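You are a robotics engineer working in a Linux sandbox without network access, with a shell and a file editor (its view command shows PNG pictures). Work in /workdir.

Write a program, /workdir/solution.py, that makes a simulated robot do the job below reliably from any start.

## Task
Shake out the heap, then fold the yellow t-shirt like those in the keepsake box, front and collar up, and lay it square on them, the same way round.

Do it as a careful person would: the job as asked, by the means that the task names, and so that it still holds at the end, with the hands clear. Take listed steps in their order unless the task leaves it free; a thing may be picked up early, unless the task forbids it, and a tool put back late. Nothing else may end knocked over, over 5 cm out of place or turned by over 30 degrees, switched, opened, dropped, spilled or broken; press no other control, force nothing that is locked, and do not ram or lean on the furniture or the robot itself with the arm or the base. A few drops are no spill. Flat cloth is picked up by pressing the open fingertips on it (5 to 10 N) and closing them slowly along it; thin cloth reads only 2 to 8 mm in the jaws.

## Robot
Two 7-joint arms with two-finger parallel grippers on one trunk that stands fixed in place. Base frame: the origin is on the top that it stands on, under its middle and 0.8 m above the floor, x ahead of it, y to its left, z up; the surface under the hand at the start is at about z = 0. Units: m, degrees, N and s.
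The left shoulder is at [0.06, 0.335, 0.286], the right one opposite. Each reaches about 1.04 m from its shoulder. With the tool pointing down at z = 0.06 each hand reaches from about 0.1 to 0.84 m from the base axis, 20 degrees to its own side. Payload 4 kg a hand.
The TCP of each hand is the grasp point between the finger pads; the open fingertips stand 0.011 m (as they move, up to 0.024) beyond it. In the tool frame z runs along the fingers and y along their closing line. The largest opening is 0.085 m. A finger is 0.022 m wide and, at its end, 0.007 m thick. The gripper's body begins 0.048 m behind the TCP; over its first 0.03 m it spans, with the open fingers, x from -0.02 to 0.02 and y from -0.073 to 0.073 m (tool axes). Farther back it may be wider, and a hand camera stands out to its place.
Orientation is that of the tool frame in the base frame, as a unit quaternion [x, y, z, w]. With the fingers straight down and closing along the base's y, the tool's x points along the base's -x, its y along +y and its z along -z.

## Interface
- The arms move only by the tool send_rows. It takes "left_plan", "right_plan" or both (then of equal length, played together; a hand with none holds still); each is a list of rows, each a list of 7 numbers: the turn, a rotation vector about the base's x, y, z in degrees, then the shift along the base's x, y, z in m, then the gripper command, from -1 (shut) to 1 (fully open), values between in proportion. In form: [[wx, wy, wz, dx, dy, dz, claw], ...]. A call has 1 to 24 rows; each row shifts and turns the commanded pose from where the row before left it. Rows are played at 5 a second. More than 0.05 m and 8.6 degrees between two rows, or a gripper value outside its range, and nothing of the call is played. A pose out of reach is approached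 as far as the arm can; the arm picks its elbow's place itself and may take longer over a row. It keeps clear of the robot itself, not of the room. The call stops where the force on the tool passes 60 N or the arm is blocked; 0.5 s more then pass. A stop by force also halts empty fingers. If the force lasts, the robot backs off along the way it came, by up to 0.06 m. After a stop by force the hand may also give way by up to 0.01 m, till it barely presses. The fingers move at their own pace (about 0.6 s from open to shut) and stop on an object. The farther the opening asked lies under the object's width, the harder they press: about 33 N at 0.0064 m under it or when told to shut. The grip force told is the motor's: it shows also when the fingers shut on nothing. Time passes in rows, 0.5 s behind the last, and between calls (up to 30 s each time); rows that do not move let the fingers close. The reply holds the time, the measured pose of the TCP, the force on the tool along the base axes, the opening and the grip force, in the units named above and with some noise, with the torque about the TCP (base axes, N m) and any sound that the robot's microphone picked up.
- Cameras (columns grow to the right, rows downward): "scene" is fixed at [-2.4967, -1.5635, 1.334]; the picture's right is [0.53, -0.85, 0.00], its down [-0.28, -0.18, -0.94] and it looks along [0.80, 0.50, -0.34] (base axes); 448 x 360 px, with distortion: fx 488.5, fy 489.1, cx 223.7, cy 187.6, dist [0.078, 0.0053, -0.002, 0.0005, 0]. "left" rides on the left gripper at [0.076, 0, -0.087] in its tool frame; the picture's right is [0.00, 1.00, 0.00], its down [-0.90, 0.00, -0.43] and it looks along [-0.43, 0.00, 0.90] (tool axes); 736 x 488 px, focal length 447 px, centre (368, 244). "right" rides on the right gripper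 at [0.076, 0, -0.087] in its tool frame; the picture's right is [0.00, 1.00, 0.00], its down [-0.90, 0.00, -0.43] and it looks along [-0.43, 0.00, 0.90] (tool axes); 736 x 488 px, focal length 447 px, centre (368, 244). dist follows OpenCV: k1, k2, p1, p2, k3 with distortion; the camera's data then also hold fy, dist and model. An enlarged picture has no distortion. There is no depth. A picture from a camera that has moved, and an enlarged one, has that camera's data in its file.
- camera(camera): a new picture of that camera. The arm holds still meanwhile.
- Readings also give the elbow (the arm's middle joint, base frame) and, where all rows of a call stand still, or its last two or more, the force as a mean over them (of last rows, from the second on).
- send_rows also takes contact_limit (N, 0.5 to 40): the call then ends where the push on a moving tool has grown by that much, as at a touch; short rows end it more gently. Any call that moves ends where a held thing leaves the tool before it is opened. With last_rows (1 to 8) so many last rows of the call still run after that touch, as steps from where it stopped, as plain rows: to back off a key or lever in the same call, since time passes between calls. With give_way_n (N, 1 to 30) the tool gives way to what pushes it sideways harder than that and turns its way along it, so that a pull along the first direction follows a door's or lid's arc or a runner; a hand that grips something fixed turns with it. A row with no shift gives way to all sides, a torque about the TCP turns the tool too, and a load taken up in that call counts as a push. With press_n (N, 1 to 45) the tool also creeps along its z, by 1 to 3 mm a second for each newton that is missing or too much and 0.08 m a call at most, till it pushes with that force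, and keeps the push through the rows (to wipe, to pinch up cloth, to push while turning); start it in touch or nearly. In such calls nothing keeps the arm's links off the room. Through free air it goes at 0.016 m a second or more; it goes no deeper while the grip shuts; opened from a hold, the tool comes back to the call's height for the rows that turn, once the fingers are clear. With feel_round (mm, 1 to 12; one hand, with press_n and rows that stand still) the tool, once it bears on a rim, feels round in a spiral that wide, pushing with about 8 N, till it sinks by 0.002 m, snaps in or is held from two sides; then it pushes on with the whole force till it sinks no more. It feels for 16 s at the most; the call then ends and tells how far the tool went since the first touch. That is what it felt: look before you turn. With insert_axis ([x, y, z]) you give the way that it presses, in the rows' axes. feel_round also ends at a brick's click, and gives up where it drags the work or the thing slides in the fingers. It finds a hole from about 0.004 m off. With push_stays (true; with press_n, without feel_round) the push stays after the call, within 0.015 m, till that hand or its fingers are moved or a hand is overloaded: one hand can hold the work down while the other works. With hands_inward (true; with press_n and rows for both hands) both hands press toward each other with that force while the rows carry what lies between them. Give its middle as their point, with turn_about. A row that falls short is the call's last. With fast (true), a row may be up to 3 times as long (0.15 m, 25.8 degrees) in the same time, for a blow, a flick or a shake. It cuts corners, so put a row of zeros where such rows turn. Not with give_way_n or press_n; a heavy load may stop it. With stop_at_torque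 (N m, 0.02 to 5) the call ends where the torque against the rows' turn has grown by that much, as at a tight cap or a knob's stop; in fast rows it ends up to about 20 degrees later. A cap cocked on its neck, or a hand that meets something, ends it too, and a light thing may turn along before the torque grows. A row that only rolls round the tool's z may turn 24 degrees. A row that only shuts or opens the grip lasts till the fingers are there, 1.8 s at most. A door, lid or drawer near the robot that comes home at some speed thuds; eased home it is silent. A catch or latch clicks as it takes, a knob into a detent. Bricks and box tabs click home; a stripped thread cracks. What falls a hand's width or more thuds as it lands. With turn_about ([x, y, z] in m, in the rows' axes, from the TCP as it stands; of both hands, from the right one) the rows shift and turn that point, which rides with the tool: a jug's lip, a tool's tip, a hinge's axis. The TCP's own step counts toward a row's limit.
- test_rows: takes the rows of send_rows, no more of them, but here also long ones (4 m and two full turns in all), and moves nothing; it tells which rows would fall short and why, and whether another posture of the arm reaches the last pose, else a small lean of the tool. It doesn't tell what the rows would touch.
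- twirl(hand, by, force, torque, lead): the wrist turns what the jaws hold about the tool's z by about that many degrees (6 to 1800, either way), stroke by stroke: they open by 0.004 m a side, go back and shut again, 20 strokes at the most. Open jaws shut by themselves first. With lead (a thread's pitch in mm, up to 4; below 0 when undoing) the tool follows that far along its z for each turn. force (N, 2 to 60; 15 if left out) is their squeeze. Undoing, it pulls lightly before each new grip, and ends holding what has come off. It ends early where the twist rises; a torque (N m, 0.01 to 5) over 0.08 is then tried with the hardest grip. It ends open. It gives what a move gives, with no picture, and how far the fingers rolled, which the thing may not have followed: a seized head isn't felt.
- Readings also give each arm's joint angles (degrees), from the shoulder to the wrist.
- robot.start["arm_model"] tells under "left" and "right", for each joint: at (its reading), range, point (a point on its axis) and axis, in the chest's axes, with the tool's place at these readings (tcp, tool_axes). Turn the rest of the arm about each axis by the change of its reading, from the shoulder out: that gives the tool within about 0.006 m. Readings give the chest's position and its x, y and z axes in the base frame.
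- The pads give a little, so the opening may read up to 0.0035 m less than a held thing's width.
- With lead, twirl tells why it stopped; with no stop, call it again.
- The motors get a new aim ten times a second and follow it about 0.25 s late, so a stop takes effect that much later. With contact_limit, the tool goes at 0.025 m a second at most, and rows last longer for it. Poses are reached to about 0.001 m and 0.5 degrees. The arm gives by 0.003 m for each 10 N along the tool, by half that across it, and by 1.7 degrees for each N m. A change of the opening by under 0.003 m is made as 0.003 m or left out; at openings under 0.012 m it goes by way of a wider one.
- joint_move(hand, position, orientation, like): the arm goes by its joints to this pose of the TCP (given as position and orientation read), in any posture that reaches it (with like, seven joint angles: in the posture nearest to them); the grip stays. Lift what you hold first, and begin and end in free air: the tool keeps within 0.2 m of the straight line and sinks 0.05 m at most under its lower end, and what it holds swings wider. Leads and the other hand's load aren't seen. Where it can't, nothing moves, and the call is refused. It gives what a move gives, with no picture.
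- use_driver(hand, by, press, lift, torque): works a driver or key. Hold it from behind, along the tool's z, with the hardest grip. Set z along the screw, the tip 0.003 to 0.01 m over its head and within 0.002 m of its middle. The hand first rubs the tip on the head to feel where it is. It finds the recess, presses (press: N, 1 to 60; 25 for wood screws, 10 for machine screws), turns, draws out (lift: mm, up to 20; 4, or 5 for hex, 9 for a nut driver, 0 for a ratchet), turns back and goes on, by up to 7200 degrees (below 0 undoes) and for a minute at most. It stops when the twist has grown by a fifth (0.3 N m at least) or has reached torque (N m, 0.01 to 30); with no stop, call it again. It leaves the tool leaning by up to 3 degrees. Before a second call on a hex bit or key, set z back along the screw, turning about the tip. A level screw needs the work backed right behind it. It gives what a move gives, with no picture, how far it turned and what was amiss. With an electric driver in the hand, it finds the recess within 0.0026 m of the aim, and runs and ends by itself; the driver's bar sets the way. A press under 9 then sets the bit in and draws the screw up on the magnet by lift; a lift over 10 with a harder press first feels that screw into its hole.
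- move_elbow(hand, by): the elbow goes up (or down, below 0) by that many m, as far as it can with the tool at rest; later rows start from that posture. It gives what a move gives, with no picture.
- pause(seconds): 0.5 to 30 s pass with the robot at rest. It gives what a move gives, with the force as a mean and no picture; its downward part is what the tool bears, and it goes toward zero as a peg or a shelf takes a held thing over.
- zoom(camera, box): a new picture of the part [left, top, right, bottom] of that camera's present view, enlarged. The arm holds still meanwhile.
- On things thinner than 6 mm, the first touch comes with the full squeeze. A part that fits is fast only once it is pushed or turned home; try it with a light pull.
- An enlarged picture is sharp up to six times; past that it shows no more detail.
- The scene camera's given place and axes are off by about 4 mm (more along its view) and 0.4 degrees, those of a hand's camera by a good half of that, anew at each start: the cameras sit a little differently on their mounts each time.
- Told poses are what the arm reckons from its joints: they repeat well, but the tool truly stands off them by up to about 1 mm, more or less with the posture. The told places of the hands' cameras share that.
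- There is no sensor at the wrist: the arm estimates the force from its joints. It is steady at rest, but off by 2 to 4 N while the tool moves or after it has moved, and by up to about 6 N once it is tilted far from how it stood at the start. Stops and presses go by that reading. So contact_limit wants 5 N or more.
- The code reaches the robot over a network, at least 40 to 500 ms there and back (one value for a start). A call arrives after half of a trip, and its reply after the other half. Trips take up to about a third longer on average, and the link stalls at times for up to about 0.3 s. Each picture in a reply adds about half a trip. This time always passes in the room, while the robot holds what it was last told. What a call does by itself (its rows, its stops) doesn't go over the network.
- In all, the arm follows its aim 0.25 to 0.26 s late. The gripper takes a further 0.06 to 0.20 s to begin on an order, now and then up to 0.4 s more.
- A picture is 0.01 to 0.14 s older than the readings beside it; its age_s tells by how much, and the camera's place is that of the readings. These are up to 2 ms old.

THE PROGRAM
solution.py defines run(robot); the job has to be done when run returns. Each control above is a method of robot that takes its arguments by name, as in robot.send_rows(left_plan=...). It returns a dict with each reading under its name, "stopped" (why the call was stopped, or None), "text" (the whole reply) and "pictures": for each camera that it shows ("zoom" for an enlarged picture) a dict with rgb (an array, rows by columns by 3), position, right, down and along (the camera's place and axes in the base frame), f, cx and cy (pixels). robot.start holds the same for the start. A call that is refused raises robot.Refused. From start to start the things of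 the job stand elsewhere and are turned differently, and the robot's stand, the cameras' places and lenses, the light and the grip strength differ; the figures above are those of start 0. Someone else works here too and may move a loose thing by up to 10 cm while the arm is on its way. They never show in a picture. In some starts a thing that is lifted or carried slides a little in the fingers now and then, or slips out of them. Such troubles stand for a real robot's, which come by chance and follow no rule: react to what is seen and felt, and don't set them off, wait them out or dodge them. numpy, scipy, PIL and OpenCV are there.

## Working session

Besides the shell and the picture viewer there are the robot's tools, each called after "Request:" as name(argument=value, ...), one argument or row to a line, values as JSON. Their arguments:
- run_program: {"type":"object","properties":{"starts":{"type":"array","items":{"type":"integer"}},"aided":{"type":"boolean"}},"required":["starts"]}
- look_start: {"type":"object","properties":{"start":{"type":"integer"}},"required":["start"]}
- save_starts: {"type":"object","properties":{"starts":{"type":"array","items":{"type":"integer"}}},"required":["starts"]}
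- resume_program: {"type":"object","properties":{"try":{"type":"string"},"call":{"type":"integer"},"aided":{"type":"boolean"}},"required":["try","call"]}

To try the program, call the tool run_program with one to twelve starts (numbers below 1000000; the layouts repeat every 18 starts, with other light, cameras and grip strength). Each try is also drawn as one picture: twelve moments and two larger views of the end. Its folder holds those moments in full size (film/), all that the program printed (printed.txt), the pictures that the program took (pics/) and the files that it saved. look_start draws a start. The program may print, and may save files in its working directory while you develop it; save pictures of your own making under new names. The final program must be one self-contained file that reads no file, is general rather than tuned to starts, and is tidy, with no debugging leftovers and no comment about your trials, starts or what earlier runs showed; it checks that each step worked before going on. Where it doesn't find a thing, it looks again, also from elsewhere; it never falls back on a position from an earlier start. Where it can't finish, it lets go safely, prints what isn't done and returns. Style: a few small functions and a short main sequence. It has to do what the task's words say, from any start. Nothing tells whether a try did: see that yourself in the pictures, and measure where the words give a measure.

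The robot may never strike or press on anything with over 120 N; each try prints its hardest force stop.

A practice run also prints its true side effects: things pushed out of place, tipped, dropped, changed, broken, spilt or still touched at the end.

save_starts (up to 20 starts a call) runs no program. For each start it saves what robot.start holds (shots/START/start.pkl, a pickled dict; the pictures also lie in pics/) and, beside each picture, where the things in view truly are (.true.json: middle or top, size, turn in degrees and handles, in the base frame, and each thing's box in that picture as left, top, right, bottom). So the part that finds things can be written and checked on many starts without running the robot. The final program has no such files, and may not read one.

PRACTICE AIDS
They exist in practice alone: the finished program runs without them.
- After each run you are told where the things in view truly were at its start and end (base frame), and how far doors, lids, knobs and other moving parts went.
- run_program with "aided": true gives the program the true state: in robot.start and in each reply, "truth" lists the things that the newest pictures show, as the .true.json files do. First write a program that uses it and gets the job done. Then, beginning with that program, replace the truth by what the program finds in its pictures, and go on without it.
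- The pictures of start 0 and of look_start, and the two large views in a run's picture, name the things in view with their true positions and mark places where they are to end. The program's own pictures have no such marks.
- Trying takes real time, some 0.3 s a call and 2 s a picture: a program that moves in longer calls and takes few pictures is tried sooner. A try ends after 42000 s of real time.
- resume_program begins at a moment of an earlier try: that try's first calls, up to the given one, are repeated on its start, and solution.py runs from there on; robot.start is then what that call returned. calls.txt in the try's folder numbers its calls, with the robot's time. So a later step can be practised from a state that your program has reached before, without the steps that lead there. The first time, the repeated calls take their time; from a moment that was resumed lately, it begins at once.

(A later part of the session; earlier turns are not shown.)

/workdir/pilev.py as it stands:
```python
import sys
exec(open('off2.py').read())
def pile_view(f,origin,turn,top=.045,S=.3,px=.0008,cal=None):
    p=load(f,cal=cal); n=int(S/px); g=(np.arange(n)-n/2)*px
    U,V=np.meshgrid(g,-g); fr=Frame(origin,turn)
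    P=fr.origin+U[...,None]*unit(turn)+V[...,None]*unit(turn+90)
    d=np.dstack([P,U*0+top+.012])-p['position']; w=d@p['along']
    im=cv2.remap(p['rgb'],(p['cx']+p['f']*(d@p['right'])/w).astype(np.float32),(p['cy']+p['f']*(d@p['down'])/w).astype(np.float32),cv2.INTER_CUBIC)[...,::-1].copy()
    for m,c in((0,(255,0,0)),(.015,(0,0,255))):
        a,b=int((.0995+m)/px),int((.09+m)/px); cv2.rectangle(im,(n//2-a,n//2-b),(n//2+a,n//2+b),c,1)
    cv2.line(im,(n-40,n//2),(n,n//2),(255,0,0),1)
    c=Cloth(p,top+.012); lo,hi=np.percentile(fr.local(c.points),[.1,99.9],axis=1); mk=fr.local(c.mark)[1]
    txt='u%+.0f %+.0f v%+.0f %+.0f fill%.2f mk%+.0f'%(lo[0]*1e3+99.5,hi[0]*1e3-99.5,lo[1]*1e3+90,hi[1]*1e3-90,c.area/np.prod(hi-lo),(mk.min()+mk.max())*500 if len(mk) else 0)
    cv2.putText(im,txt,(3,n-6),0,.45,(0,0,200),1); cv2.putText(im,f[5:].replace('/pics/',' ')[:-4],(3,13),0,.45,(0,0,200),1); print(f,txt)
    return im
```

```bash
cd /workdir; cat p1_motion.py p2_vision.py
```

```text
"""Shake out the yellow t-shirt, fold it like those in the keepsake box and lay it on them.

All places are in the work frame: the base frame, turned half round if need be, so that the box is on
the left (+y) and the free table lies ahead (+x). A pose is [x, y, z, heading, lean x, lean y] of the
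shut fingertips: the jaws close square to the heading, and the lean tilts the fingers from straight down.
"""
import cv2
import numpy as np
from scipy.spatial.transform import Rotation

NEAR, FAR = BOTH = (1, -1)      # the arm beside the box and the other one; also the sign of their side
TIP = .0235                     # from the TCP to the shut fingertips
OPEN = .085
HELD = .001                     # the least jaw gap with cloth in it
HOME = {1: [10, 15, 0, 95, 0, 70, -10], -1: [0, -15, -160, 90, 0, 75, 0]}     # joint angles, by the way the robot faces
PATIENCE = 900                  # no step is begun later than this many seconds


class Failed(Exception):
    """A step did not work."""


def unit(degrees):
    return np.array([np.cos(np.radians(degrees)), np.sin(np.radians(degrees))])


def bearing(v):
    return np.degrees(np.arctan2(v[1], v[0]))


def wrap(angle, period=360):
    return (angle + period / 2) % period - period / 2


def norm(v):
    return np.linalg.norm(v, axis=-1)


def pose(x, y, z, heading=0., lean=(0., 0.)):
    return np.array([x, y, z, heading, *lean], float)


def attitude(p):
    return Rotation.from_rotvec([p[5], -p[4], 0], degrees=True) * Rotation.from_euler('xz', [180, p[3]], degrees=True)


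def moved(p, up=0., back=0.):
    """The pose raised, and drawn back along the fingers."""
    return np.r_[p[:3] + [0, 0, up] - attitude(p).apply([0, 0, back]), p[3:]]


def eye_pose(eye, heading, pitch=0.):
    """The pose that has the hand's camera at eye, looking down and by pitch toward the heading."""
    p = pose(0, 0, 0, heading, unit(heading) * (25.5 + pitch))
    p[:3] = np.array(eye) - attitude(p).apply([.076, 0, -.087 - TIP])
    return p


# ---------------------------------------------------------------- the arms

class Arms:
    """Both arms and their cameras, in the work frame."""

    def __init__(self, robot):
        self.robot, self.state = robot, dict(robot.start)
        self.face(1)
        self.gap = {k: OPEN for k in BOTH}
        self.table_hue = {}

    def face(self, ahead):
        self.ahead = ahead
        self.flip = np.array([ahead, ahead, 1.])
        self.name = {k: 'left' if k * ahead > 0 else 'right' for k in BOTH}
        self.shoulder = {k: np.array([.06 * ahead, .33 * k, .286]) for k in BOTH}

    def read(self, k, what):
        return self.state[f'{self.name[k]}_{what}']

    def holds(self, k):
        return self.gap[k] == 0 and self.read(k, 'finger_gap') > HELD

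    def pose(self, k):
        """The present pose, with the heading counted the way the wrist is wound."""
        turn = Rotation.from_matrix(np.diag(self.flip)) * Rotation.from_quat(self.read(k, 'orientation'))
        z = turn.apply([0, 0, 1])
        lean = unit(bearing(z)) * np.degrees(np.arctan2(norm(z[:2]), -z[2]))
        x = (Rotation.from_rotvec([-lean[1], lean[0], 0], degrees=True) * turn).apply([1, 0, 0])
        tip = self.flip * self.read(k, 'position') + TIP * z
        wound = bearing(tip - .33 * z - self.shoulder[k]) - self.read(k, 'joint angles')[6] * k * self.ahead
        return pose(*tip, wound + wrap(bearing(x) - wound), lean)

    def roomy(self, k, p, level_jaws=True):
        """The pose, leaned just enough to keep the wrist away from its own shoulder."""
        p, out = p.copy(), unit(bearing(p[:3] - self.shoulder[k]))
        if level_jaws:
            out = unit(p[3]) * np.sign(unit(p[3]) @ out)
        for _ in range(50):
            if norm(moved(p, back=.33)[:3] - self.shoulder[k]) < .27:
                p[4:] -= out
        return p

    def rows(self, plans, **options):
        """Play rows of [turn, shift, jaw gap]; return why they were stopped, if they were."""
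        for i in range(0, len(next(iter(plans.values()))), 24):
            args = {self.name[k] + '_plan': [[*(self.flip * r[:3]).tolist(), *(self.flip * r[3:6]).tolist(), float(2 * r[6] / OPEN - 1)]
                                             for r in plan[i:i + 24]] for k, plan in plans.items()}
            self.state.update(self.robot.send_rows(**args, **options))
            if self.state['stopped']:
                return self.state['stopped']

    def path(self, *ways, step=.045, sure=True, **options):
        """Move through the given {arm: pose}; if sure, fail unless the last is reached with all that was held."""
        now = {k: self.pose(k) for k in ways[0]}
        plans, held = {k: [] for k in now}, [k for k in BOTH if self.holds(k)]
        for goal in ways:
            change = [(norm((moved(goal[k], back=TIP) - moved(now[k], back=TIP))[:3]), goal[k] - now[k]) for k in now]
            n = int(np.ceil(max(max(far / step, (abs(d[3]) + norm(d[4:])) / 7.5, 1) for far, d in change)))
            for k in now:
                line = [moved(p, back=TIP) for p in np.linspace(now[k], goal[k], n + 1)]
                plans[k] += [np.r_[(attitude(q) * attitude(p).inv()).as_rotvec(degrees=True), (q - p)[:3], self.gap[k]]
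                             for p, q in zip(line, line[1:])]
            now = goal
        stopped = self.rows(plans, **options)
        for k in now:
            if self.read(k, 'elbow')[2] < .22:
                self.state.update(self.robot.move_elbow(hand=self.name[k], by=.15))
        if sure and not all(self.holds(k) for k in held):
            raise Failed('the shirt slipped out of a hand')
        if sure and max(norm((self.pose(k) - now[k])[:3]) for k in now) > .015:
            raise Failed(f'a move fell short ({stopped or "out of reach"})')

    def shake(self, hands, height, times=2):
        beat = np.zeros((4, 7))
        beat[0, 5], beat[2, 5] = height, -height
        self.rows({k: np.tile(beat, (times, 1)) for k in hands}, fast=True)
        if not all(self.holds(k) for k in hands):
            raise Failed('the shirt was shaken out of a hand')

    def jaws(self, hands, gap, n=5, on_top=False):
        """Bring the jaws to gap over n rows; on_top keeps the fingertips at their level meanwhile."""
        plans = {}
        for k in hands:
            gaps = np.r_[np.linspace(self.gap[k], gap, n + 1), gap]
            rise = np.diff([tip_drop(self.pose(k), g) * on_top for g in gaps])
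            rock = [1.2 * (-1) ** i * (i < n // 2 * 2) for i in range(n + 1)]       # rows that move keep their pace
            plans[k] = [np.array([0, 0, w, 0, 0, dz, g]) for w, dz, g in zip(rock, rise, gaps[1:])]
            self.gap[k] = gap
        self.rows(plans)

    def look(self, k):
        picture = dict(self.robot.camera(camera=self.name[k])['pictures'][self.name[k]])
        for key in ('position', 'right', 'down', 'along'):
            picture[key] = self.flip * picture[key]
        picture['table'] = self.table_hue.setdefault(self.name[k], table_hue(picture))
        return picture

    def posture(self, k, angles):
        """Go to these joint angles."""
        model = self.robot.start['arm_model'][self.name[k]]
        turn, shift = Rotation.identity(), np.array(self.robot.start['chest position'])
        for point, axis, by in zip(model['point'], model['axis'], np.subtract(angles, model['at'])):
            joint = Rotation.from_rotvec(np.array(axis) / norm(axis) * by, degrees=True)
            shift, turn = shift + turn.apply(point - joint.apply(point)), turn * joint
        tool = turn * Rotation.from_matrix(np.transpose(model['tool_axes']))
        self.state.update(self.robot.joint_move(hand=self.name[k], position=(turn.apply(model['tcp']) + shift).tolist(),
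                                                orientation=tool.as_quat().tolist(), like=[float(a) for a in angles]))


def tip_drop(p, gap):
    """How far the lowest edge of the fingers lies below the pose's point at this jaw gap."""
    z = .024 - .013 * (gap / OPEN) ** 2.2 - TIP
    return -attitude(p).apply([[x, y, z] for x in (-.011, .011) for y in (-gap / 2 - .004, gap / 2 + .004)])[:, 2].min()


def hover(arms, spots, gap):
    """Bring the hands over these poses, the jaws at gap."""
    arms.gap.update({k: gap for k in spots})
    arms.path({k: np.r_[p[:2] + .3 * (arms.pose(k) - p)[:2], p[2] + .14, p[3:]] for k, p in spots.items()},
              {k: moved(p, .04) for k, p in spots.items()})


def pinch(arms, spots, least=None):
    """Press the open fingertips on the cloth at these poses and shut them along it, until each has enough of it."""
    gap = max(arms.gap[k] for k in spots)
    for sink in (.001, .0022, .003):
        arms.path(*[{k: moved(p, tip_drop(p, gap) + up) for k, p in spots.items()} for up in (.008, -sink)])
        arms.jaws(spots, 0, 6, on_top=True)
        spots = {k: p for k, p in spots.items() if arms.read(k, 'finger_gap') < (least[k] if least else HELD)}
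        if not spots:
            return
        arms.path({k: moved(arms.pose(k), .003) for k in spots}, sure=False)
        arms.jaws(spots, gap, 2, on_top=True)
    raise Failed('the fingers did not get hold of the cloth')


def release(arms, hands, gap=.028):
    """Open a little and draw the fingers off the cloth."""
    here = {k: arms.pose(k) for k in hands}
    arms.gap.update({k: gap for k in hands})
    steps = ((0, .001), (0, .002), (0, .003), (.002, .014), (.005, .035), (.04, .08))
    arms.path(*[{k: moved(p, up, back) for k, p in here.items()} for up, back in steps], step=.03, sure=False)


# ---------------------------------------------------------------- seeing

class Frame:
    """A garment's place: u runs from the origin toward the collar, v to the left of that."""

    def __init__(self, origin, turn, width=0., length=0., top=0.):
        self.origin, self.turn = np.array(origin, float), turn
        self.width, self.length, self.top = width, length, top

    def at(self, u, v):
        return self.origin + unit(self.turn) * u + unit(self.turn + 90) * v

    def local(self, points):
        return (points - self.origin) @ unit(self.turn), (points - self.origin) @ unit(self.turn + 90)


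def colours(picture):
    """Hue, saturation and brightness."""
    smooth = cv2.GaussianBlur(picture['rgb'].astype(np.float32) / 255, (0, 0), 1.2)
    return cv2.split(cv2.cvtColor(smooth, cv2.COLOR_RGB2HSV))


def table_hue(picture):
    hue, saturation, value = colours(picture)
    wood = (hue > 15) & (hue < 50) & (saturation > .15) & (value > .2)
    return np.median(hue[wood & (value >= np.median(value[wood]))]) if wood.any() else 32.


def yellow(picture):
    """What is yellower than the table, and either deep in colour or in full light."""
    hue, saturation, value = colours(picture)
    hue = hue - picture['table']
    found = (hue > 2.2 + 6.5 * saturation) & (hue < 26.5) & (saturation > .26) & (value > .24)
    deep, bright = (np.median(np.r_[0, channel[found & (saturation > .4)]]) for channel in (saturation, value))
    return found & ((saturation > max(.33, .65 * deep)) | (value > 1.05 * bright))


def patches(mask, least=400):
    """The connected parts of a mask with their holes filled, the largest first."""
    mask = cv2.morphologyEx(mask.astype(np.uint8), cv2.MORPH_OPEN, np.ones((3, 3), np.uint8))
    outlines = sorted(cv2.findContours(mask, cv2.RETR_EXTERNAL, cv2.CHAIN_APPROX_SIMPLE)[0], key=cv2.contourArea, reverse=True)
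    return [cv2.drawContours(np.zeros_like(mask), [c], 0, 1, -1) > 0 for c in outlines if cv2.contourArea(c) > least]


def rays(picture, mask):
    row, column = np.nonzero(mask)
    return (picture['along'] + np.outer((column - picture['cx']) / picture['f'], picture['right'])
            + np.outer((row - picture['cy']) / picture['f'], picture['down']))


def on_level(picture, mask, z):
    """Where the mask's pixels lie if they are at height z."""
    d = rays(picture, mask)
    return picture['position'][:2] + d[:, :2] * (z - picture['position'][2]) / d[:, 2:]


def pixel_area(picture, z):
    return ((picture['position'][2] - z) / picture['f']) ** 2


def crossing(eyes, directions):
    """The point nearest to all these lines of sight."""
    across = [np.eye(3) - np.outer(d, d) / (d @ d) for d in directions]
    return np.linalg.solve(sum(across), sum(a @ eye for a, eye in zip(across, eyes)))


class Cloth:
    """The yellow shirt as seen from above: the points that it covers, and those of the print on its front."""

    def __init__(self, picture, z):
        hue, saturation, value = colours(picture)
        found = patches(yellow(picture))
        whole = found[0] if found else np.zeros(hue.shape, bool)
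        coloured = ((abs(hue - picture['table'] - 10) > 22) | (saturation < .2)) & (value > .25)
        self.points, self.mark = on_level(picture, whole, z), on_level(picture, whole & coloured, z)
        self.cell = pixel_area(picture, z)
        self.area = self.cell * len(self.points)
        self.front_up = self.cell * len(self.mark) > 6e-4


def extent(along, across, at, half=.004):
    """The least and greatest of 'along' among the points where 'across' is near 'at'."""
    cut = along[abs(across - at) < half]
    if not len(cut):
        raise Failed('the shirt does not have the expected shape')
    return np.array([cut.min(), cut.max()])


def straight(x, y):
    """The angle and height of the long line that most of the points lie on."""
    i, j = np.triu_indices(len(x), len(x) * 2 // 3)
    rise = (y[j] - y[i]) / (x[j] - x[i])
    height = y[i] - rise * x[i]
    best = np.minimum(abs(y - height[:, None] - np.outer(rise, x)), .004).sum(1).argmin()
    return np.degrees(np.arctan(rise[best])), height[best]


def near_edge(cloth, turn):
    """The frame on the middle of the cloth's straight edge that faces away from about this direction."""
    frame = Frame(cloth.points.mean(0), turn)
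    for _ in range(2):
        u, v = frame.local(cloth.points)
        low, high = extent(v, u, np.percentile(u, 1) + .04)
        places = np.linspace(low + .02, high - .02, 25)
        angle, edge = straight(places, np.array([extent(u, v, x)[0] for x in places]))
        frame = Frame(frame.at(edge, 0), frame.turn - angle)
    u, v = frame.local(cloth.points)
    sides = extent(v, u, .018)
    return Frame(frame.at(0, sides.mean()), frame.turn, np.ptp(sides), u.max())


def find_hem(cloth, pile, depth=.1):
    """The shirt's frame on the middle of its hem, if the hem end lies open toward the robot."""
    def band(turn):
        u, v = Frame((0, 0), turn).local(cloth.points)
        v = v[u < np.percentile(u, .5) + depth]
        return cloth.cell * len(v) / (np.ptp(v) * depth), np.ptp(v), turn
    fill, width, turn = max(band(t) for t in range(-40, 41, 2))
    if fill < .85 or not 1.45 < width / pile.width < 1.95:
        return None
    frame = near_edge(cloth, turn)
    u, v = frame.local(cloth.points)
    sides = np.median([extent(v, u, x) for x in np.arange(.03, depth, .01)], axis=0)
    return Frame(frame.at(0, sides.mean()), frame.turn, np.ptp(sides), frame.length)


def lies_flat(cloth, shirt):
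    """Whether the body lies at its full length and width, with the collar in line with the hem."""
    if shirt.length < 1.22 * shirt.width:
        return False
    u, v = shirt.local(cloth.points)
    waist, collar = extent(v, u, .42 * shirt.length), extent(v, u, shirt.length - .022)
    return np.ptp(waist) > .93 * shirt.width and abs(collar.mean() - waist.mean()) < .03


def inside(cloth, wish, radius=.03):
    """A point well within the cloth, near the wished one."""
    nearest = cloth.points[norm(cloth.points - wish).argmin()]
    return cloth.points[norm(cloth.points - nearest) < radius].mean(0)


def sleeve_ends(cloth):
    """The ends of both sleeves of a shirt that was laid by a sleeve and the opposite hem corner.

    The deepest bay on the side away from the fold is the armpit between the free sleeve and that hem corner.
    """
    points = cloth.points[::5]
    hull = cv2.convexHull(points.astype(np.float32))[:, 0]
    ends = [hull[np.argmax(hull @ [-.5, k])] for k in BOTH]
    aside = (hull - ends[0]) @ unit(bearing(ends[1] - ends[0]) + 90)
    if aside.max() < .1:
        raise Failed('the shirt did not open')

    def bay(i):
        depth = max(norm(points - p).min() for p in np.linspace(hull[i - 1], hull[i], 12))
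        return depth * (max(aside[i - 1], aside[i]) > .08), i - (aside[i - 1] > aside[i])
    cuff = hull[max(map(bay, range(len(hull))))[1]]
    other = max(ends, key=lambda end: norm(end - cuff))
    cuff = max(hull[norm(hull - cuff) < .05], key=lambda p: norm(p - other))
    return dict(zip(BOTH, sorted([cuff, other], key=lambda p: -p[1])))


def lowest_point(pictures, hook):
    """The lowest end of the shirt that hangs from hook, if it shows in these two views side by side."""
    eyes = [p['position'] for p in pictures]
    forward = np.r_[unit(bearing(eyes[1] - eyes[0]) + 90), 0]
    forward *= np.sign((hook - eyes[0]) @ forward)
    sights = []
    for picture, eye in zip(pictures, eyes):
        found = [patch for patch in patches(yellow(picture)) if patch[0].any() and patch[40].any()]
        if not found:
            return None
        d = rays(picture, found[0])
        d *= ((hook - eye) @ forward) / (d @ forward)[:, None]
        sights.append(d[d[:, 2] < d[:, 2].min() + .015].mean(0))
    return crossing(eyes, sights)


def pile_colour(picture):
    hue, saturation, value = colours(picture)
    return saturation * ((hue > 150) & (hue < 280) & (value > .25))


def find_pile(picture, z=.035):
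    """The frame on the middle of the folded shirt in the box: a coloured oblong with the neck's notch at one end."""
    colour = pile_colour(picture)
    for least in (.32, .26, .2, .15, .1):
        for core in patches(colour > least, 8000):
            patch = max(patches(colour > .6 * np.median(colour[core])), key=lambda p: (p & core).sum())
            points = on_level(picture, patch, z)
            middle, size, angle = cv2.minAreaRect(points.astype(np.float32))
            cut_off = patch[[0, -1]].any() or patch[:, [0, -1]].any()
            if cut_off or not .14 < min(size) <= max(size) < .25 or len(points) * pixel_area(picture, z) < .85 * np.prod(size):
                continue
            ends = [Frame(middle, wrap(angle + t)) for t in (0, 90, 180, 270)]
            notch = [np.dot([extent(*end.local(points), v)[1] for v in (-.04, 0, .04)], [.5, -1, .5]) for end in ends]
            if max(notch) > .003:
                collar = ends[np.argmax(notch)]
                length, width = np.ptp(collar.local(points), axis=1)
                return Frame(middle, collar.turn, width, length, z)


def free_limit(picture):
    """How far ahead the table is free."""
    hue, saturation, _ = colours(picture)
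    bare = (abs(hue - picture['table'] - 11) < 15) & (saturation > .2)
    x, y = on_level(picture, ~bare, .008).T
    counts, edges = np.histogram(x[(y > .05) & (y < .3)], np.arange(.3, .6, .005))
    taken = counts * pixel_area(picture, 0) > .4 * .25 * .005
    return edges[np.argmax(taken)] if taken.any() else edges[-1]


def fault(picture, pile):
    """What is wrong with the folded shirt on the pile, if anything."""
    cloth = Cloth(picture, pile.top + .012)
    if not cloth.front_up:
        return 'its front does not show'
    size = np.array([pile.length, pile.width]) + .008
    low, high = np.percentile(pile.local(cloth.points), [.1, 99.9], axis=1)
    beyond = np.r_[high - size / 2, -low - size / 2]
    uncovered = sum(p.sum() for p in patches(pile_colour(picture) > .22, 1500)) * pixel_area(picture, pile.top)
    if beyond.max() > .015 or beyond.min() < -.021 or uncovered > .09 * np.prod(size):
        return 'it is not square on the pile'
    if abs(high - low - size).max() > .022 or cloth.area < .82 * np.prod(high - low):
        return 'it is not the shape of the others'
    across = pile.local(cloth.mark)[1]
    if abs(across.min() + across.max() - low[1] - high[1]) / 2 > .018:
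        return 'its collar is not in the middle'
```

```bash
cd /workdir; cat p3_steps.py; cat mk2.sh d0.py
```

```text
# ---------------------------------------------------------------- getting about and finding things

def beside(arms, k):
    """A high place from where the hand can pass round the outside of its own shoulder."""
    return pose(arms.shoulder[k][0] + .24, .48 * k, .36, 0)


def by_the_box(arms, place):
    return place[1] > .36 and place[0] < arms.shoulder[NEAR][0] + .23


def leave_box(arms):
    if by_the_box(arms, arms.pose(NEAR)):
        arms.path({NEAR: beside(arms, NEAR)})


def ready(arms):
    """Take up the posture that every step begins from: elbows high, and no joint near its end."""
    leave_box(arms)
    arms.path({k: pose(arms.shoulder[k][0] + .39, .27 * k, .28, 0) for k in BOTH}, sure=False)
    for k in BOTH:
        arms.posture(k, HOME[arms.ahead])


def turn_round(arms):
    """Swing both arms up over their shoulders to the table behind the robot."""
    arms.face(-1)
    for k in BOTH:
        for angles in ([0, 0, 0, 40, 0, 40, 0], [0, 0, -90, 30, 0, 40, 0], [0, 0, -160, 40, 0, 60, 0], HOME[-1]):
            arms.posture(k, angles)


def find_box(arms):
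    """Look on both sides of the robot for the folded shirts, and turn so that they lie on the left."""
    arms.path({k: pose(.38, .33 * k, .33, 0) for k in BOTH}, {k: beside(arms, k) for k in BOTH})
    for x, y in ((0, .55), (.1, .62), (-.08, .65), (.16, .52)):
        arms.path({k: eye_pose([x, y * k, .5], 0) for k in BOTH}, sure=False)
        left, right = (find_pile(arms.look(k)) for k in BOTH)
        if left or right:
            break
    arms.path({k: beside(arms, k) for k in BOTH})
    ready(arms)
    if not (left or right):
        raise Failed('the folded shirts in the box were not found')
    pile = left or Frame(-right.origin, wrap(right.turn + 180), right.width, right.length)
    if abs(pile.turn) > 35:
        raise Failed('the collars in the box point a way that the hands cannot lay')
    if not left:
        turn_round(arms)
    return pile


def over_pile(pile, dx=0., dy=0.):
    return eye_pose([*(pile.origin + [dx - .04, dy + .03]), .45], 0)


def measure_pile(arms, pile):
    """The pile's present place and height, from two views."""
    arms.path({NEAR: beside(arms, NEAR)})
    eyes, seen = [], []
    for offset in ((0, .08), (0, -.04), (.09, 0), (.09, .12), (-.06, .14), (-.06, .02)):
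        arms.path({NEAR: over_pile(pile, *offset)}, sure=False)
        picture = arms.look(NEAR)
        found = find_pile(picture)
        if found:
            eyes.append(picture['position'])
            seen.append(found)
        if len(seen) == 2:
            break
    arms.path({NEAR: beside(arms, NEAR)})
    if len(seen) < 2:
        raise Failed('the folded shirts in the box are no longer in view')
    rim = crossing(eyes, [np.r_[s.origin, s.top] - eye for s, eye in zip(seen, eyes)])
    return Frame(rim[:2], *np.mean([[s.turn, s.width, s.length] for s in seen], axis=0), rim[2] + .012)


def overview(arms, y=.07):
    """Take the hands out of the way and look down on the work area."""
    arms.gap = {k: OPEN for k in BOTH}
    leave_box(arms)
    arms.path({FAR: eye_pose([.26, y, .62], 90), NEAR: pose(arms.shoulder[NEAR][0] + .36, .46, .23, 0)})
    picture = arms.look(FAR)
    ready(arms)
    return picture


def find_shirt(arms, pile):
    """The yellow shirt, wherever it lies: in the work area, on the box, or out on the far side."""
    least = .4 * pile.width * pile.length
    cloth = Cloth(overview(arms), .006)
    if cloth.area < least or cloth.points[:, 1].max() > .4:
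        arms.path({NEAR: beside(arms, NEAR)}, {NEAR: over_pile(pile, .03, -.03)})
        cloth = max(cloth, Cloth(arms.look(NEAR), .05), key=lambda c: c.area)
        ready(arms)
    if cloth.area < least:
        cloth = Cloth(overview(arms, -.12), .006)
    if cloth.area < least:
        raise Failed('the yellow shirt was not found')
    return cloth


def carry(arms, hands, way, step=.03, **options):
    """Take both hands through the places of the way; hands(*place) gives their poses."""
    arms.path(*[hands(*place) for place in way], step=step, **options)


def put_down(arms):
    """Bring both hands back to the work area, and trail out on the table whatever is still held."""
    keeper = next((k for k in BOTH if arms.holds(k)), None)
    release(arms, [k for k in BOTH if k != keeper], .05)
    for k in sorted(BOTH, key=lambda k: (k == keeper, k)):
        here = arms.pose(k)
        way = [moved(here, max(0, (.39 if k == keeper else .3) - here[2]))]
        if by_the_box(arms, here):
            way.append(np.r_[arms.shoulder[NEAR][0] + .25, .45, .39, here[3:]])
        way.append(pose(.28, .07 - .12 * k, .39, 0) if k == keeper else pose(.34, .42 * k, .3, 0))
        arms.path(*[{k: arms.roomy(k, p, False)} for p in way], sure=False)
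    if keeper:
        arms.path({keeper: arms.roomy(keeper, pose(.26, .07 + .12 * keeper, .04, 0), False)}, sure=False)
        release(arms, [keeper], .05)


# ---------------------------------------------------------------- shaking out

def hook(arms, k, z):
    """Where one hand holds up the shirt for the other."""
    return arms.roomy(k, pose(.305, .03 - .02 * k, z, -75 * k, unit(-75 * k) * 60), False)


def side_view(k, x, y=.197):
    return pose(x, .03 + y * k, .25, -90 * k, (0, -90 * k))


def abreast(arms, span, heading, inward, y):
    """The poses of both hands holding the shirt stretched between them."""
    def hands(x, z, back=0., slack=0.):
        return {k: arms.roomy(k, pose(x, y + k * (span - slack) / 2, z, -heading * k, (-back, -inward * k)), False) for k in BOTH}
    return hands


def lay(arms, hands, start, drop, way, back=0., slack=0.):
    """Lower the hanging shirt at start while drawing it away from the robot (way 1) or toward it (-1), and let go."""
    end = start + way * (drop - .02)
    carry(arms, hands, [(start, drop + .012), (end - way * .55 * drop, .6 * drop - .018),
                        (end - way * .03, .042, back, slack), (end, .017, back, slack)], .035)
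    release(arms, BOTH)


def lift(arms, spot):
    """Pick the shirt up at this spot with the near hand."""
    above = arms.roomy(NEAR, pose(*spot, .06, bearing(spot - arms.shoulder[NEAR][:2])))
    if by_the_box(arms, spot):
        arms.path({NEAR: beside(arms, NEAR)})
    arms.path({FAR: side_view(FAR, .45, max(.197, .25 - spot[1]))})
    hover(arms, {NEAR: above}, .05)
    arms.path({NEAR: moved(above, tip_drop(above, .05) - .062)}, contact_limit=8, sure=False)
    pinch(arms, {NEAR: moved(arms.pose(NEAR), -tip_drop(above, .05))})
    way = [above + [.04, 0, .1, 0, 0, 0]]
    if by_the_box(arms, spot):
        way = [moved(above, .32), beside(arms, NEAR) + [.03, 0, .1, 0, 35, 15]]
    arms.path(*[{NEAR: p} for p in way + [hook(arms, NEAR, .53)]])


def take_lowest(arms, k):
    """Shake the hanging shirt and take its lowest end with the free hand k; return how far apart the hands then are."""
    for height in (.53, .44, .61, .53):
        arms.gap[k] = OPEN
        arms.path({k: side_view(k, .45), -k: hook(arms, -k, height)})
        arms.shake([-k], .09)
        pictures = []
        for x in (.45, .32):
            arms.path({k: side_view(k, x)})
            pictures.append(arms.look(k))
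        end = lowest_point(pictures, arms.pose(-k)[:3])
        if end is None or norm((end - arms.pose(-k)[:3])[:2]) > .14 or not .12 < height - end[2] < .48:
            continue
        holder = moved(arms.pose(-k), .22 - end[2])
        grasp = arms.roomy(k, pose(end[0], end[1] - .02 * k, .228, -90 * k, (0, -90 * k)), False)
        arms.path({k: moved(grasp, back=.12), -k: holder}, {k: grasp, -k: holder})
        arms.jaws([k], 0, 4)
        if arms.holds(k):
            return norm((arms.pose(NEAR) - arms.pose(FAR))[:3])
    raise Failed('the lowest end of the shirt was not caught')


def open_by_corners(arms, pile, limit):
    """Pass the shirt from hand to hand by its lowest end till it is held by opposite corners, and lay it out."""
    for k in (FAR, NEAR, FAR, NEAR):
        span = take_lowest(arms, k)
        if span > 1.76 * pile.length:
            hands = abreast(arms, span - .035, 60, 50, .06)
            start = min(limit - .07, .41)
            arms.path(hands(start - .04, .345))
            return lay(arms, hands, start, .2, -1)
        arms.path(abreast(arms, .6 * span - .03, 60, 50, .03)(.3, .405))
        arms.jaws([-k], OPEN, 2)
    raise Failed('the shirt stayed tangled')


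def open_by_sleeves(arms, cloth, limit):
    """Lift the shirt by both sleeves, shake it and lay it with the hem toward the robot."""
    spots = {}
    for k, end in sleeve_ends(cloth).items():
        inward = bearing(inside(cloth, end, .04) - end)
        spots[k] = arms.roomy(k, pose(*(end + .014 * unit(inward)), 0, wrap(inward + 70 * k, 180) - 70 * k))
    hover(arms, spots, .04)
    pinch(arms, spots)
    hands = abreast(arms, norm((spots[NEAR] - spots[FAR])[:2]) - .027, 90, 35, .06)
    arms.path({k: moved(p, .1) for k, p in spots.items()}, hands(.28, .4, 0, .1))
    arms.shake(BOTH, .08)
    arms.path(hands(.28, .4))
    arms.shake(BOTH, .07, 1)
    lay(arms, hands, min(limit - .33, .17), .25, 1, 20, .07)


def shake_out(arms, pile, limit, spot):
    lift(arms, spot)
    open_by_corners(arms, pile, limit)
    open_by_sleeves(arms, find_shirt(arms, pile), limit)


def lay_by_hem(arms, cloth, shirt, limit):
    """Lift the shirt by both hem corners, shake it and draw it out flat with the collar far."""
    inset = shirt.width / 2 - .036
    u, v = shirt.local(cloth.points)
    spots = {k: arms.roomy(k, pose(*shirt.at(extent(u, v, k * inset)[0] + .017, k * inset), 0, shirt.turn, -10 * unit(shirt.turn)))
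             for k in BOTH}
    hover(arms, spots, .03)
    pinch(arms, spots)
    end = np.clip(limit - .36, .09, .135)

    def hands(x, z, lean):
        return {k: arms.roomy(k, pose(x, .045 + k * (inset + .006), z, 0, (lean, 0))) for k in BOTH}
    carry(arms, hands, [(end + .1, .13, -10), (.38, .42, 30)], .045)
    arms.shake(BOTH, .09)
    carry(arms, hands, [(end + .37, .365, 15)], .03)
    carry(arms, hands, [(end + .33, .32, 10), (end + .19, .19, 0), (end + .05, .052, -10), (end + .02, .016, -13), (end, .008, -15)])
    release(arms, BOTH)


# ---------------------------------------------------------------- folding

def fold_in_half(arms, cloth, shirt, pile, limit):
    """Lift the flat shirt at both side seams and lay it down again with its lower half underneath."""
    fold = shirt.length - pile.length + .001
    sides = extent(*shirt.local(cloth.points)[::-1], fold - .03)
    source = Frame(shirt.at(fold, sides.mean()), shirt.turn)
    target = Frame([min(limit - .215, .28), .06 if arms.ahead > 0 else .16], 0)

    def hands(frame, u, z, pull=.005):
        inset = np.ptp(sides) / 2 - .018 + pull
        return {k: arms.roomy(k, pose(*frame.at(u, k * inset), z, frame.turn - 90 * k), False) for k in BOTH}
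    hover(arms, hands(source, 0, 0, 0), .03)
    pinch(arms, hands(source, 0, 0, 0))
    carry(arms, hands, [(source, .02, .027), (source, .07, .1), (source, .12, .215), (target, .17, .215)], .035)
    carry(arms, hands, [(target, .17, .197), (target, .145, .162), (target, .05, .052), (target, .015, .023), (target, 0, .009)], .035)
    release(arms, BOTH)


def take_side_fold(arms, cloth, pile):
    """Pinch up the line of the far side fold through all layers; return the frame on its middle."""
    half = near_edge(cloth, 0)
    if not cloth.front_up or abs(half.length - pile.length - .005) > .02 or half.width < 1.5 * pile.width:
        raise Failed('the shirt did not fold in half neatly')
    line = np.ptp(half.local(cloth.mark)[1]) / 4 + half.local(cloth.mark)[1].min() / 2 + .002 - pile.width / 2
    ends = {NEAR: .014, FAR: extent(*half.local(cloth.points), line)[1] - .021}
    spots = {k: pose(*half.at(ends[k], line), 0, half.turn, 8 * k * unit(half.turn)) for k in BOTH}
    hover(arms, spots, .04)
    pinch(arms, spots, {NEAR: .002, FAR: .0055})
    middle = (ends[NEAR] + ends[FAR]) / 2
    return Frame(half.at(middle, line), half.turn, length=ends[FAR] - ends[NEAR]), middle - half.length / 2


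def lay_on_pile(arms, ridge, offset, pile):
    """Carry the shirt round to the pile and lay it there in an S, which folds both sides under."""
    edge, span, column = pile.width / 2, ridge.length + .005, arms.shoulder[NEAR][:2]

    def hands(at, z, turn, toward, lean, tilt=0.):
        near = pose(*(at - unit(turn) * span / 2), z + tilt, turn, unit(turn) * 8)
        while norm(moved(near, back=.33)[:3] - arms.shoulder[NEAR]) < .275:
            near[4:] += unit(turn)
        far = pose(*(at + unit(turn) * span / 2 - unit(toward) * .004 * np.sin(np.radians(lean))), z, turn, unit(toward) * lean)
        return {NEAR: near, FAR: far}

    def over(v, z, toward, lean, tilt=0., u=0.):
        far = pile.at(offset + u + span / 2, v) - column
        clear = bearing(far) + np.degrees(np.arcsin(min(.95, .128 / norm(far))))       # the far hand passes the near arm's column
        return pile.at(offset - .005 + u, v), pile.top + z, pile.turn, max(toward, clear * (z < .3)), lean, tilt
    carry(arms, hands, [(ridge.at(0, .012), .027, ridge.turn, 180, 8), (ridge.at(0, .03), .33, ridge.turn, 130, 30),
                        (column + [.27, -.05], .385, 0, 100, 60), (column + [.19, .15], .385, 0, 102, 75),
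                        over(-.01, .335, 112, 75, u=.1), over(-.06, .315, 122, 75)], .045)
    carry(arms, hands, [over(-.04, .284, 120, 76), over(edge + .011, edge + .057, 108, 85, .009)])
    carry(arms, hands, [over(edge - .012, edge + .053, 110, 82, .009), over(.04, .109, 114, 76, .006), over(-.025, .044, 122, 62),
                        over(.034 - edge, .025, 128, 55), over(.024 - edge, .015, 130, 52)], sure=False)
    release(arms, BOTH)
    arms.gap = {k: OPEN for k in BOTH}
    arms.path({FAR: pose(column[0] + .26, .15, .25, 0, (0, 30)), NEAR: over_pile(pile)}, sure=False)


def fold(arms, cloth, shirt, pile, limit):
    """Fold the flat shirt and lay it on the pile; return what is wrong with it there, if anything."""
    fold_in_half(arms, cloth, shirt, pile, limit)
    pile = measure_pile(arms, pile)
    lay_on_pile(arms, *take_side_fold(arms, find_shirt(arms, pile), pile), pile)
    return fault(arms.look(NEAR), pile)


# ---------------------------------------------------------------- the job

def work(arms, pile):
    """Look at the shirt and do what it needs next, till it lies neatly on the pile."""
    limit = free_limit(overview(arms))
    hem_lays, amiss = None, None
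    while arms.state['t'] < PATIENCE:
        try:
            cloth = find_shirt(arms, pile)
            shirt = None if hem_lays is None else find_hem(cloth, pile)
            if shirt and hem_lays and lies_flat(cloth, shirt):
                hem_lays = 0
                if not cloth.front_up:
                    shake_out(arms, pile, limit, inside(cloth, shirt.at(.78 * shirt.length, -shirt.width)))
                    continue
                amiss = fold(arms, cloth, shirt, pile, limit)
                if not amiss:
                    return
                print('Doing it again, because', amiss)
            elif shirt and hem_lays < 3:
                hem_lays += 1
                lay_by_hem(arms, cloth, shirt, limit)
            else:
                hem_lays = 0
                shake_out(arms, pile, limit, inside(cloth, np.minimum(cloth.points.mean(0) + [.05, 0], [limit - .12, 1])))
        except Failed as why:
            amiss = str(why)
            print('Trying again, because', amiss)
            put_down(arms)
    raise Failed(amiss or 'the shirt would not lie flat')


def run(robot):
    arms = Arms(robot)
    try:
        work(arms, find_box(arms))
        print('The yellow t-shirt lies folded on the pile.')
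    except (Failed, robot.Refused) as why:
        print('Not done: the yellow t-shirt is not neatly folded on the pile, because', why)
        put_down(arms)
#!/bin/bash
cat p1_motion.py p2_vision.py p3_steps.py > solution.py
if [ -n "$1" ]; then cat dev.py "$@" >> solution.py; fi
python3 -c "import ast;ast.parse(open('solution.py').read())"
PATIENCE = 400
_fault = fault
def fault(*a):
    _fault(*a)
```

```bash
cd /workdir; cat dev.py; cat finals.py tops.py; ls; python3 finals.py '029_start*'
```

```text
# ---- development hooks
import time as _time
_f = open('log.txt', 'w'); _t0 = _time.time()
def print(*a):
    _f.write('[%4.0f] ' % (_time.time() - _t0) + ' '.join(map(str, a)) + '\n'); _f.flush()
np.set_printoptions(precision=3, suppress=True, linewidth=200)
def show(s, tag=''):
    print(tag, 't', s.state['t'], *[f"{k:+d}:{s.pose(k)[:3]}{s.pose(k)[3:].round().astype(int)} F{s.flip*s.read(k,'contact_force')} gap{s.read(k,'finger_gap')} e{s.read(k,'elbow')[2]:.2f} q{np.round(s.read(k,'joint angles')).astype(int).tolist()}".replace('  ',' ') for k in BOTH])
_path = Arms.path
def _p(s, *ways, **kw):
    import sys
    fr = sys._getframe(1); tag = '%s:%d' % (fr.f_code.co_name, fr.f_lineno)
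    try:
        _path(s, *ways, **kw); show(s, tag + (' STOP ' + str(s.state['stopped']) if s.state['stopped'] else ''))
        if 'out of reach' in s.state['text'] or 'leant' in s.state['text']: print('>> SHORT', tag, [l[:230] for l in s.state['text'].split('\n') if 'out of reach' in l or 'leant' in l])
    except Failed as e:
        show(s, tag + ' FAILED ' + str(e)); print('   goal', ways[-1], [l for l in s.state['text'].split('\n') if not l.startswith(('left_', 'right_', 't:', 'chest'))])
        if not globals().get('DRY'): raise
Arms.path = _p
_look = Arms.look
def _l(s, k):
    p = _look(s, k)
    if p['position'][2] > .58 or (k == NEAR and p['position'][1] > .45 and p['along'][2] < -.97):
        X, Y = np.meshgrid(np.arange(0, .56, .002), np.arange(0, .56, .002)); z = .005
        if p['position'][2] > .58: X = X - .02; Y = Y - .22
        else: X = X * .6 + p['position'][0] - .13; Y = Y * .6 + p['position'][1] - .2; z = .055
        d = np.dstack([X, Y, X * 0 + z]) - p['position']; w = d @ p['along']
        im = cv2.remap(p['rgb'], (p['cx'] + p['f'] * (d @ p['right']) / w).astype(np.float32), (p['cy'] + p['f'] * (d @ p['down']) / w).astype(np.float32), cv2.INTER_LINEAR)
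        if yellow(dict(p, rgb=im)).sum() > 2000: cv2.imwrite('top%04d.png' % s.state['t'], im[::-1, :, ::-1])
    return p
Arms.look = _l
def _trace(name, fmt):
    f = globals()[name]
    def g(*a, **k):
        r = f(*a, **k); print('>>', name, fmt(r)); return r
    globals()[name] = g
_fr = lambda r: r and np.r_[r.origin, r.turn, r.width, r.length, r.top]
for _n in ('find_hem', 'measure_pile', 'find_box', 'near_edge'): _trace(_n, _fr)
for _n in ('lies_flat', 'fault', 'take_lowest', 'lowest_point', 'free_limit', 'sleeve_ends', 'inside'): _trace(_n, lambda r: r)
_jaws = Arms.jaws
def _j(s, hands, gap, *a, **k):
    _jaws(s, hands, gap, *a, **k); print('>> jaws', gap, [(h, s.read(h, 'finger_gap'), s.read(h, 'contact_force')[2]) for h in hands], s.state['stopped'])
Arms.jaws = _j
exec(open('pilev.py').read())
import re
ims=[]
for d in [x for a in sys.argv[1:] for x in sorted(glob.glob('runs/'+a))]:
    L=open(d+'/log.txt').read(); m=re.findall(r'measure_pile \[([^\]]*)\]',L)
    if not m or '>> fault' not in L: continue
    P=list(map(float,m[-1].split())); near='left' if fam(d)>0 else 'right'
    fs=sorted(glob.glob(d+'/pics/*_%s.png'%near)); cal=[f for f in fs if '/000_' not in f][0]
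    try: ims.append(pile_view(fs[-1],P[:2],P[2],P[5],S=.27,px=.0009,cal=cal))
    except Exception as e: print(d,e)
n=min(4,len(ims)); ims+=[ims[0]*0]*(-len(ims)%n)
cv2.imwrite('my/a.png',np.vstack([np.hstack(ims[i:i+n]) for i in range(0,len(ims),n)]))
import sys,glob,cv2,numpy as np
# tops.py RUN width [starts]: one row of top views per start (first view left out)
w=int(sys.argv[2]); rows=[]
ds=[f'runs/{sys.argv[1]}_start{s}' for s in sys.argv[3:]] or sorted(glob.glob(f'runs/{sys.argv[1]}_start*'))
for d in ds:
    r=[]
    for f in sorted(glob.glob(d+'/top*.png'))[2:]:
        i=cv2.resize(cv2.imread(f),(w,w),interpolation=cv2.INTER_AREA); cv2.putText(i,d.split('start')[1]+':'+f[-7:-4],(2,11),0,.38,(0,0,255)); r.append(i)
    if r: rows.append(np.hstack(r[-8:]))
W=max(r.shape[1] for r in rows)
cv2.imwrite('my/a.png',np.vstack([np.pad(r,((0,0),(0,W-r.shape[1]),(0,0))) for r in rows]))
d0.py
d1.py
dev.py
e1.py
e10.py
e11.py
e12.py
e13.py
e14.py
e15.py
e16.py
e17.py
e18.py
e2.py
e3.py
e4.py
e5.py
e6.py
e7.py
e8.py
e9.py
finals.py
kin.py
lg.sh
lib.py
mk.sh
mk2.sh
mont.py
my
off.py
off2.py
p1_motion.py
p2_vision.py
p3_steps.py
pics
pilev.py
post.py
runs
shots
solution.py
start0
sumr.sh
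tops.py
view.py
runs/029_start112/pics/135_left.png u-7 -7 v+5 +7 fill0.87 mk-3
runs/029_start114/pics/138_left.png u-11 -9 v+10 -2 fill0.92 mk+6
runs/029_start115/pics/144_right.png u+0 -7 v+6 +8 fill0.92 mk-5
runs/029_start116/pics/140_left.png u-15 -18 v+6 +19 fill0.86 mk+11
runs/029_start117/pics/136_left.png u+0 -4 v+11 -6 fill0.94 mk+10
runs/029_start119/pics/143_right.png u-9 -7 v+9 +4 fill0.93 mk-7
runs/029_start122/pics/149_right.png u-18 -6 v+8 -3 fill0.87 mk-3
```

View /workdir/my/a.png

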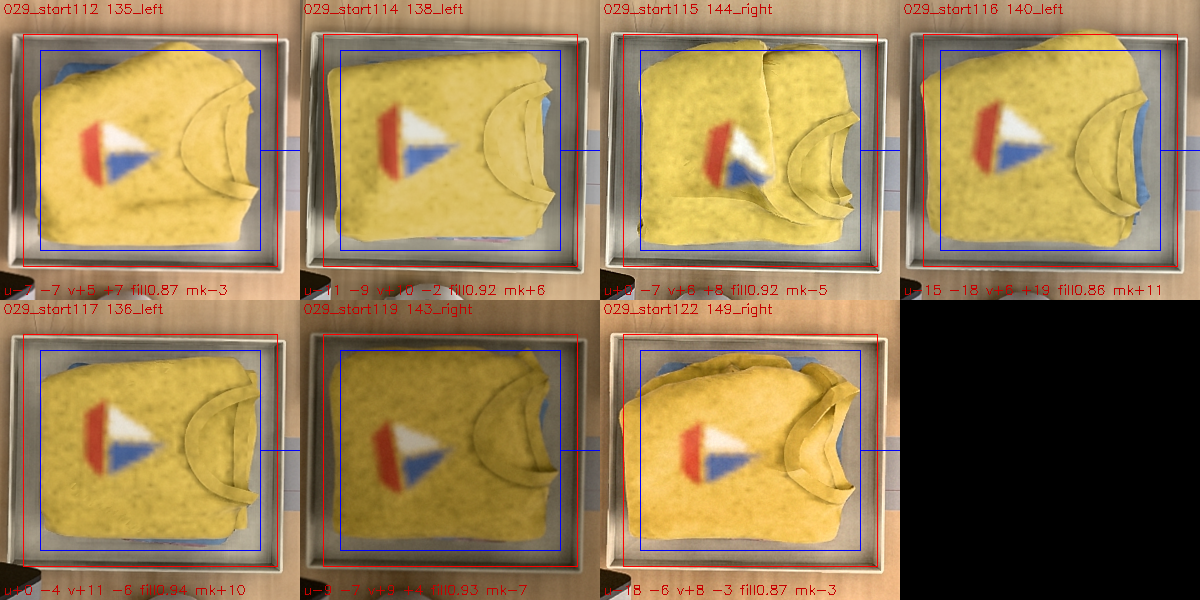

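```bash
cd /workdir; python3 tops.py 029 200 112 114 115 116 117 119 122
```

```text
(no output)
```

View /workdir/my/a.png

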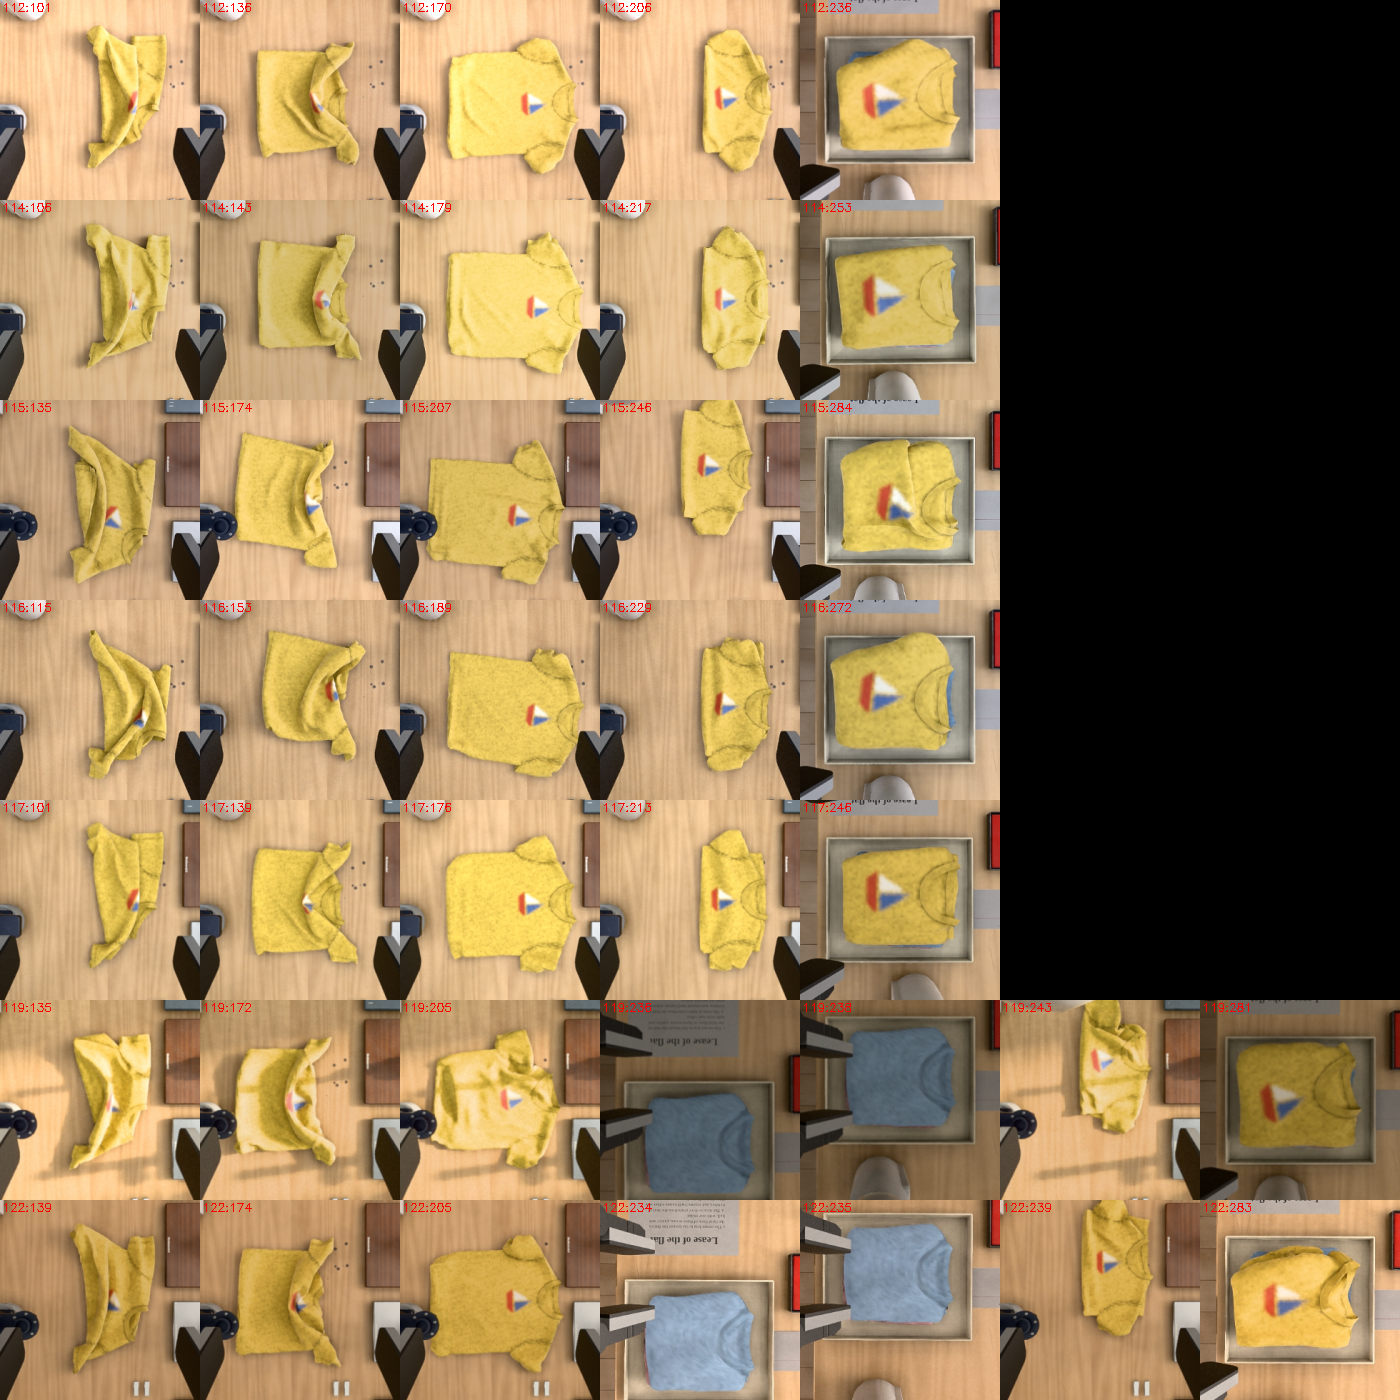

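```bash
cd /workdir; python3 tops.py 029 175 110 118 123; ls runs/029_start110/top* runs/029_start118/top* runs/029_start123/top*; grep -n "jaws\|take_side\|SHORT" runs/029_start110/log.txt | cut -c1-260 | sed -n 10,32p
```

```text
runs/029_start110/top0058.png
runs/029_start110/top0070.png
runs/029_start110/top0140.png
runs/029_start110/top0178.png
runs/029_start110/top0213.png
runs/029_start110/top0248.png
runs/029_start110/top0281.png
runs/029_start110/top0284.png
runs/029_start110/top0289.png
runs/029_start110/top0351.png
runs/029_start110/top0425.png
runs/029_start118/top0010.png
runs/029_start118/top0025.png
runs/029_start118/top0037.png
runs/029_start118/top0107.png
runs/029_start118/top0145.png
runs/029_start118/top0219.png
runs/029_start118/top0258.png
runs/029_start118/top0293.png
runs/029_start118/top0364.png
runs/029_start118/top0403.png
runs/029_start123/top0056.png
runs/029_start123/top0067.png
runs/029_start123/top0134.png
runs/029_start123/top0170.png
runs/029_start123/top0245.png
runs/029_start123/top0281.png
runs/029_start123/top0347.png
runs/029_start123/top0383.png
95:[2515] >> jaws 0.04 [(-1, 0.04, 3.2)] None
97:[2560] >> jaws 0 [(-1, 0.0052, 11.1)] None
99:[2606] >> jaws 0.04 [(-1, 0.0412, 6.0)] None
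101:[2659] >> jaws 0 [(-1, 0.0052, 17.9)] None
103:[2712] >> jaws 0.04 [(-1, 0.0416, 9.5)] None
108:[2867] >> SHORT put_down:550 ["right hand out of reach, approached as far as the arm can: row 10 (row 10: the arm would meet the robot's body; short by 0.031 m and 2.0 degrees)"]
119:[3025] >> jaws 0 [(1, 0.0084, 4.7)] None
126:[3180] >> jaws 0 [(-1, 0.0024, -2.2)] None
129:[3224] >> jaws 0.085 [(1, 0.0848, -1.5)] None
135:[3322] >> jaws 0 [(1, 0.0024, -0.5)] None
147:[3442] >> jaws 0 [(1, 0.0028, 6.3), (-1, 0.0032, 7.6)] None
```

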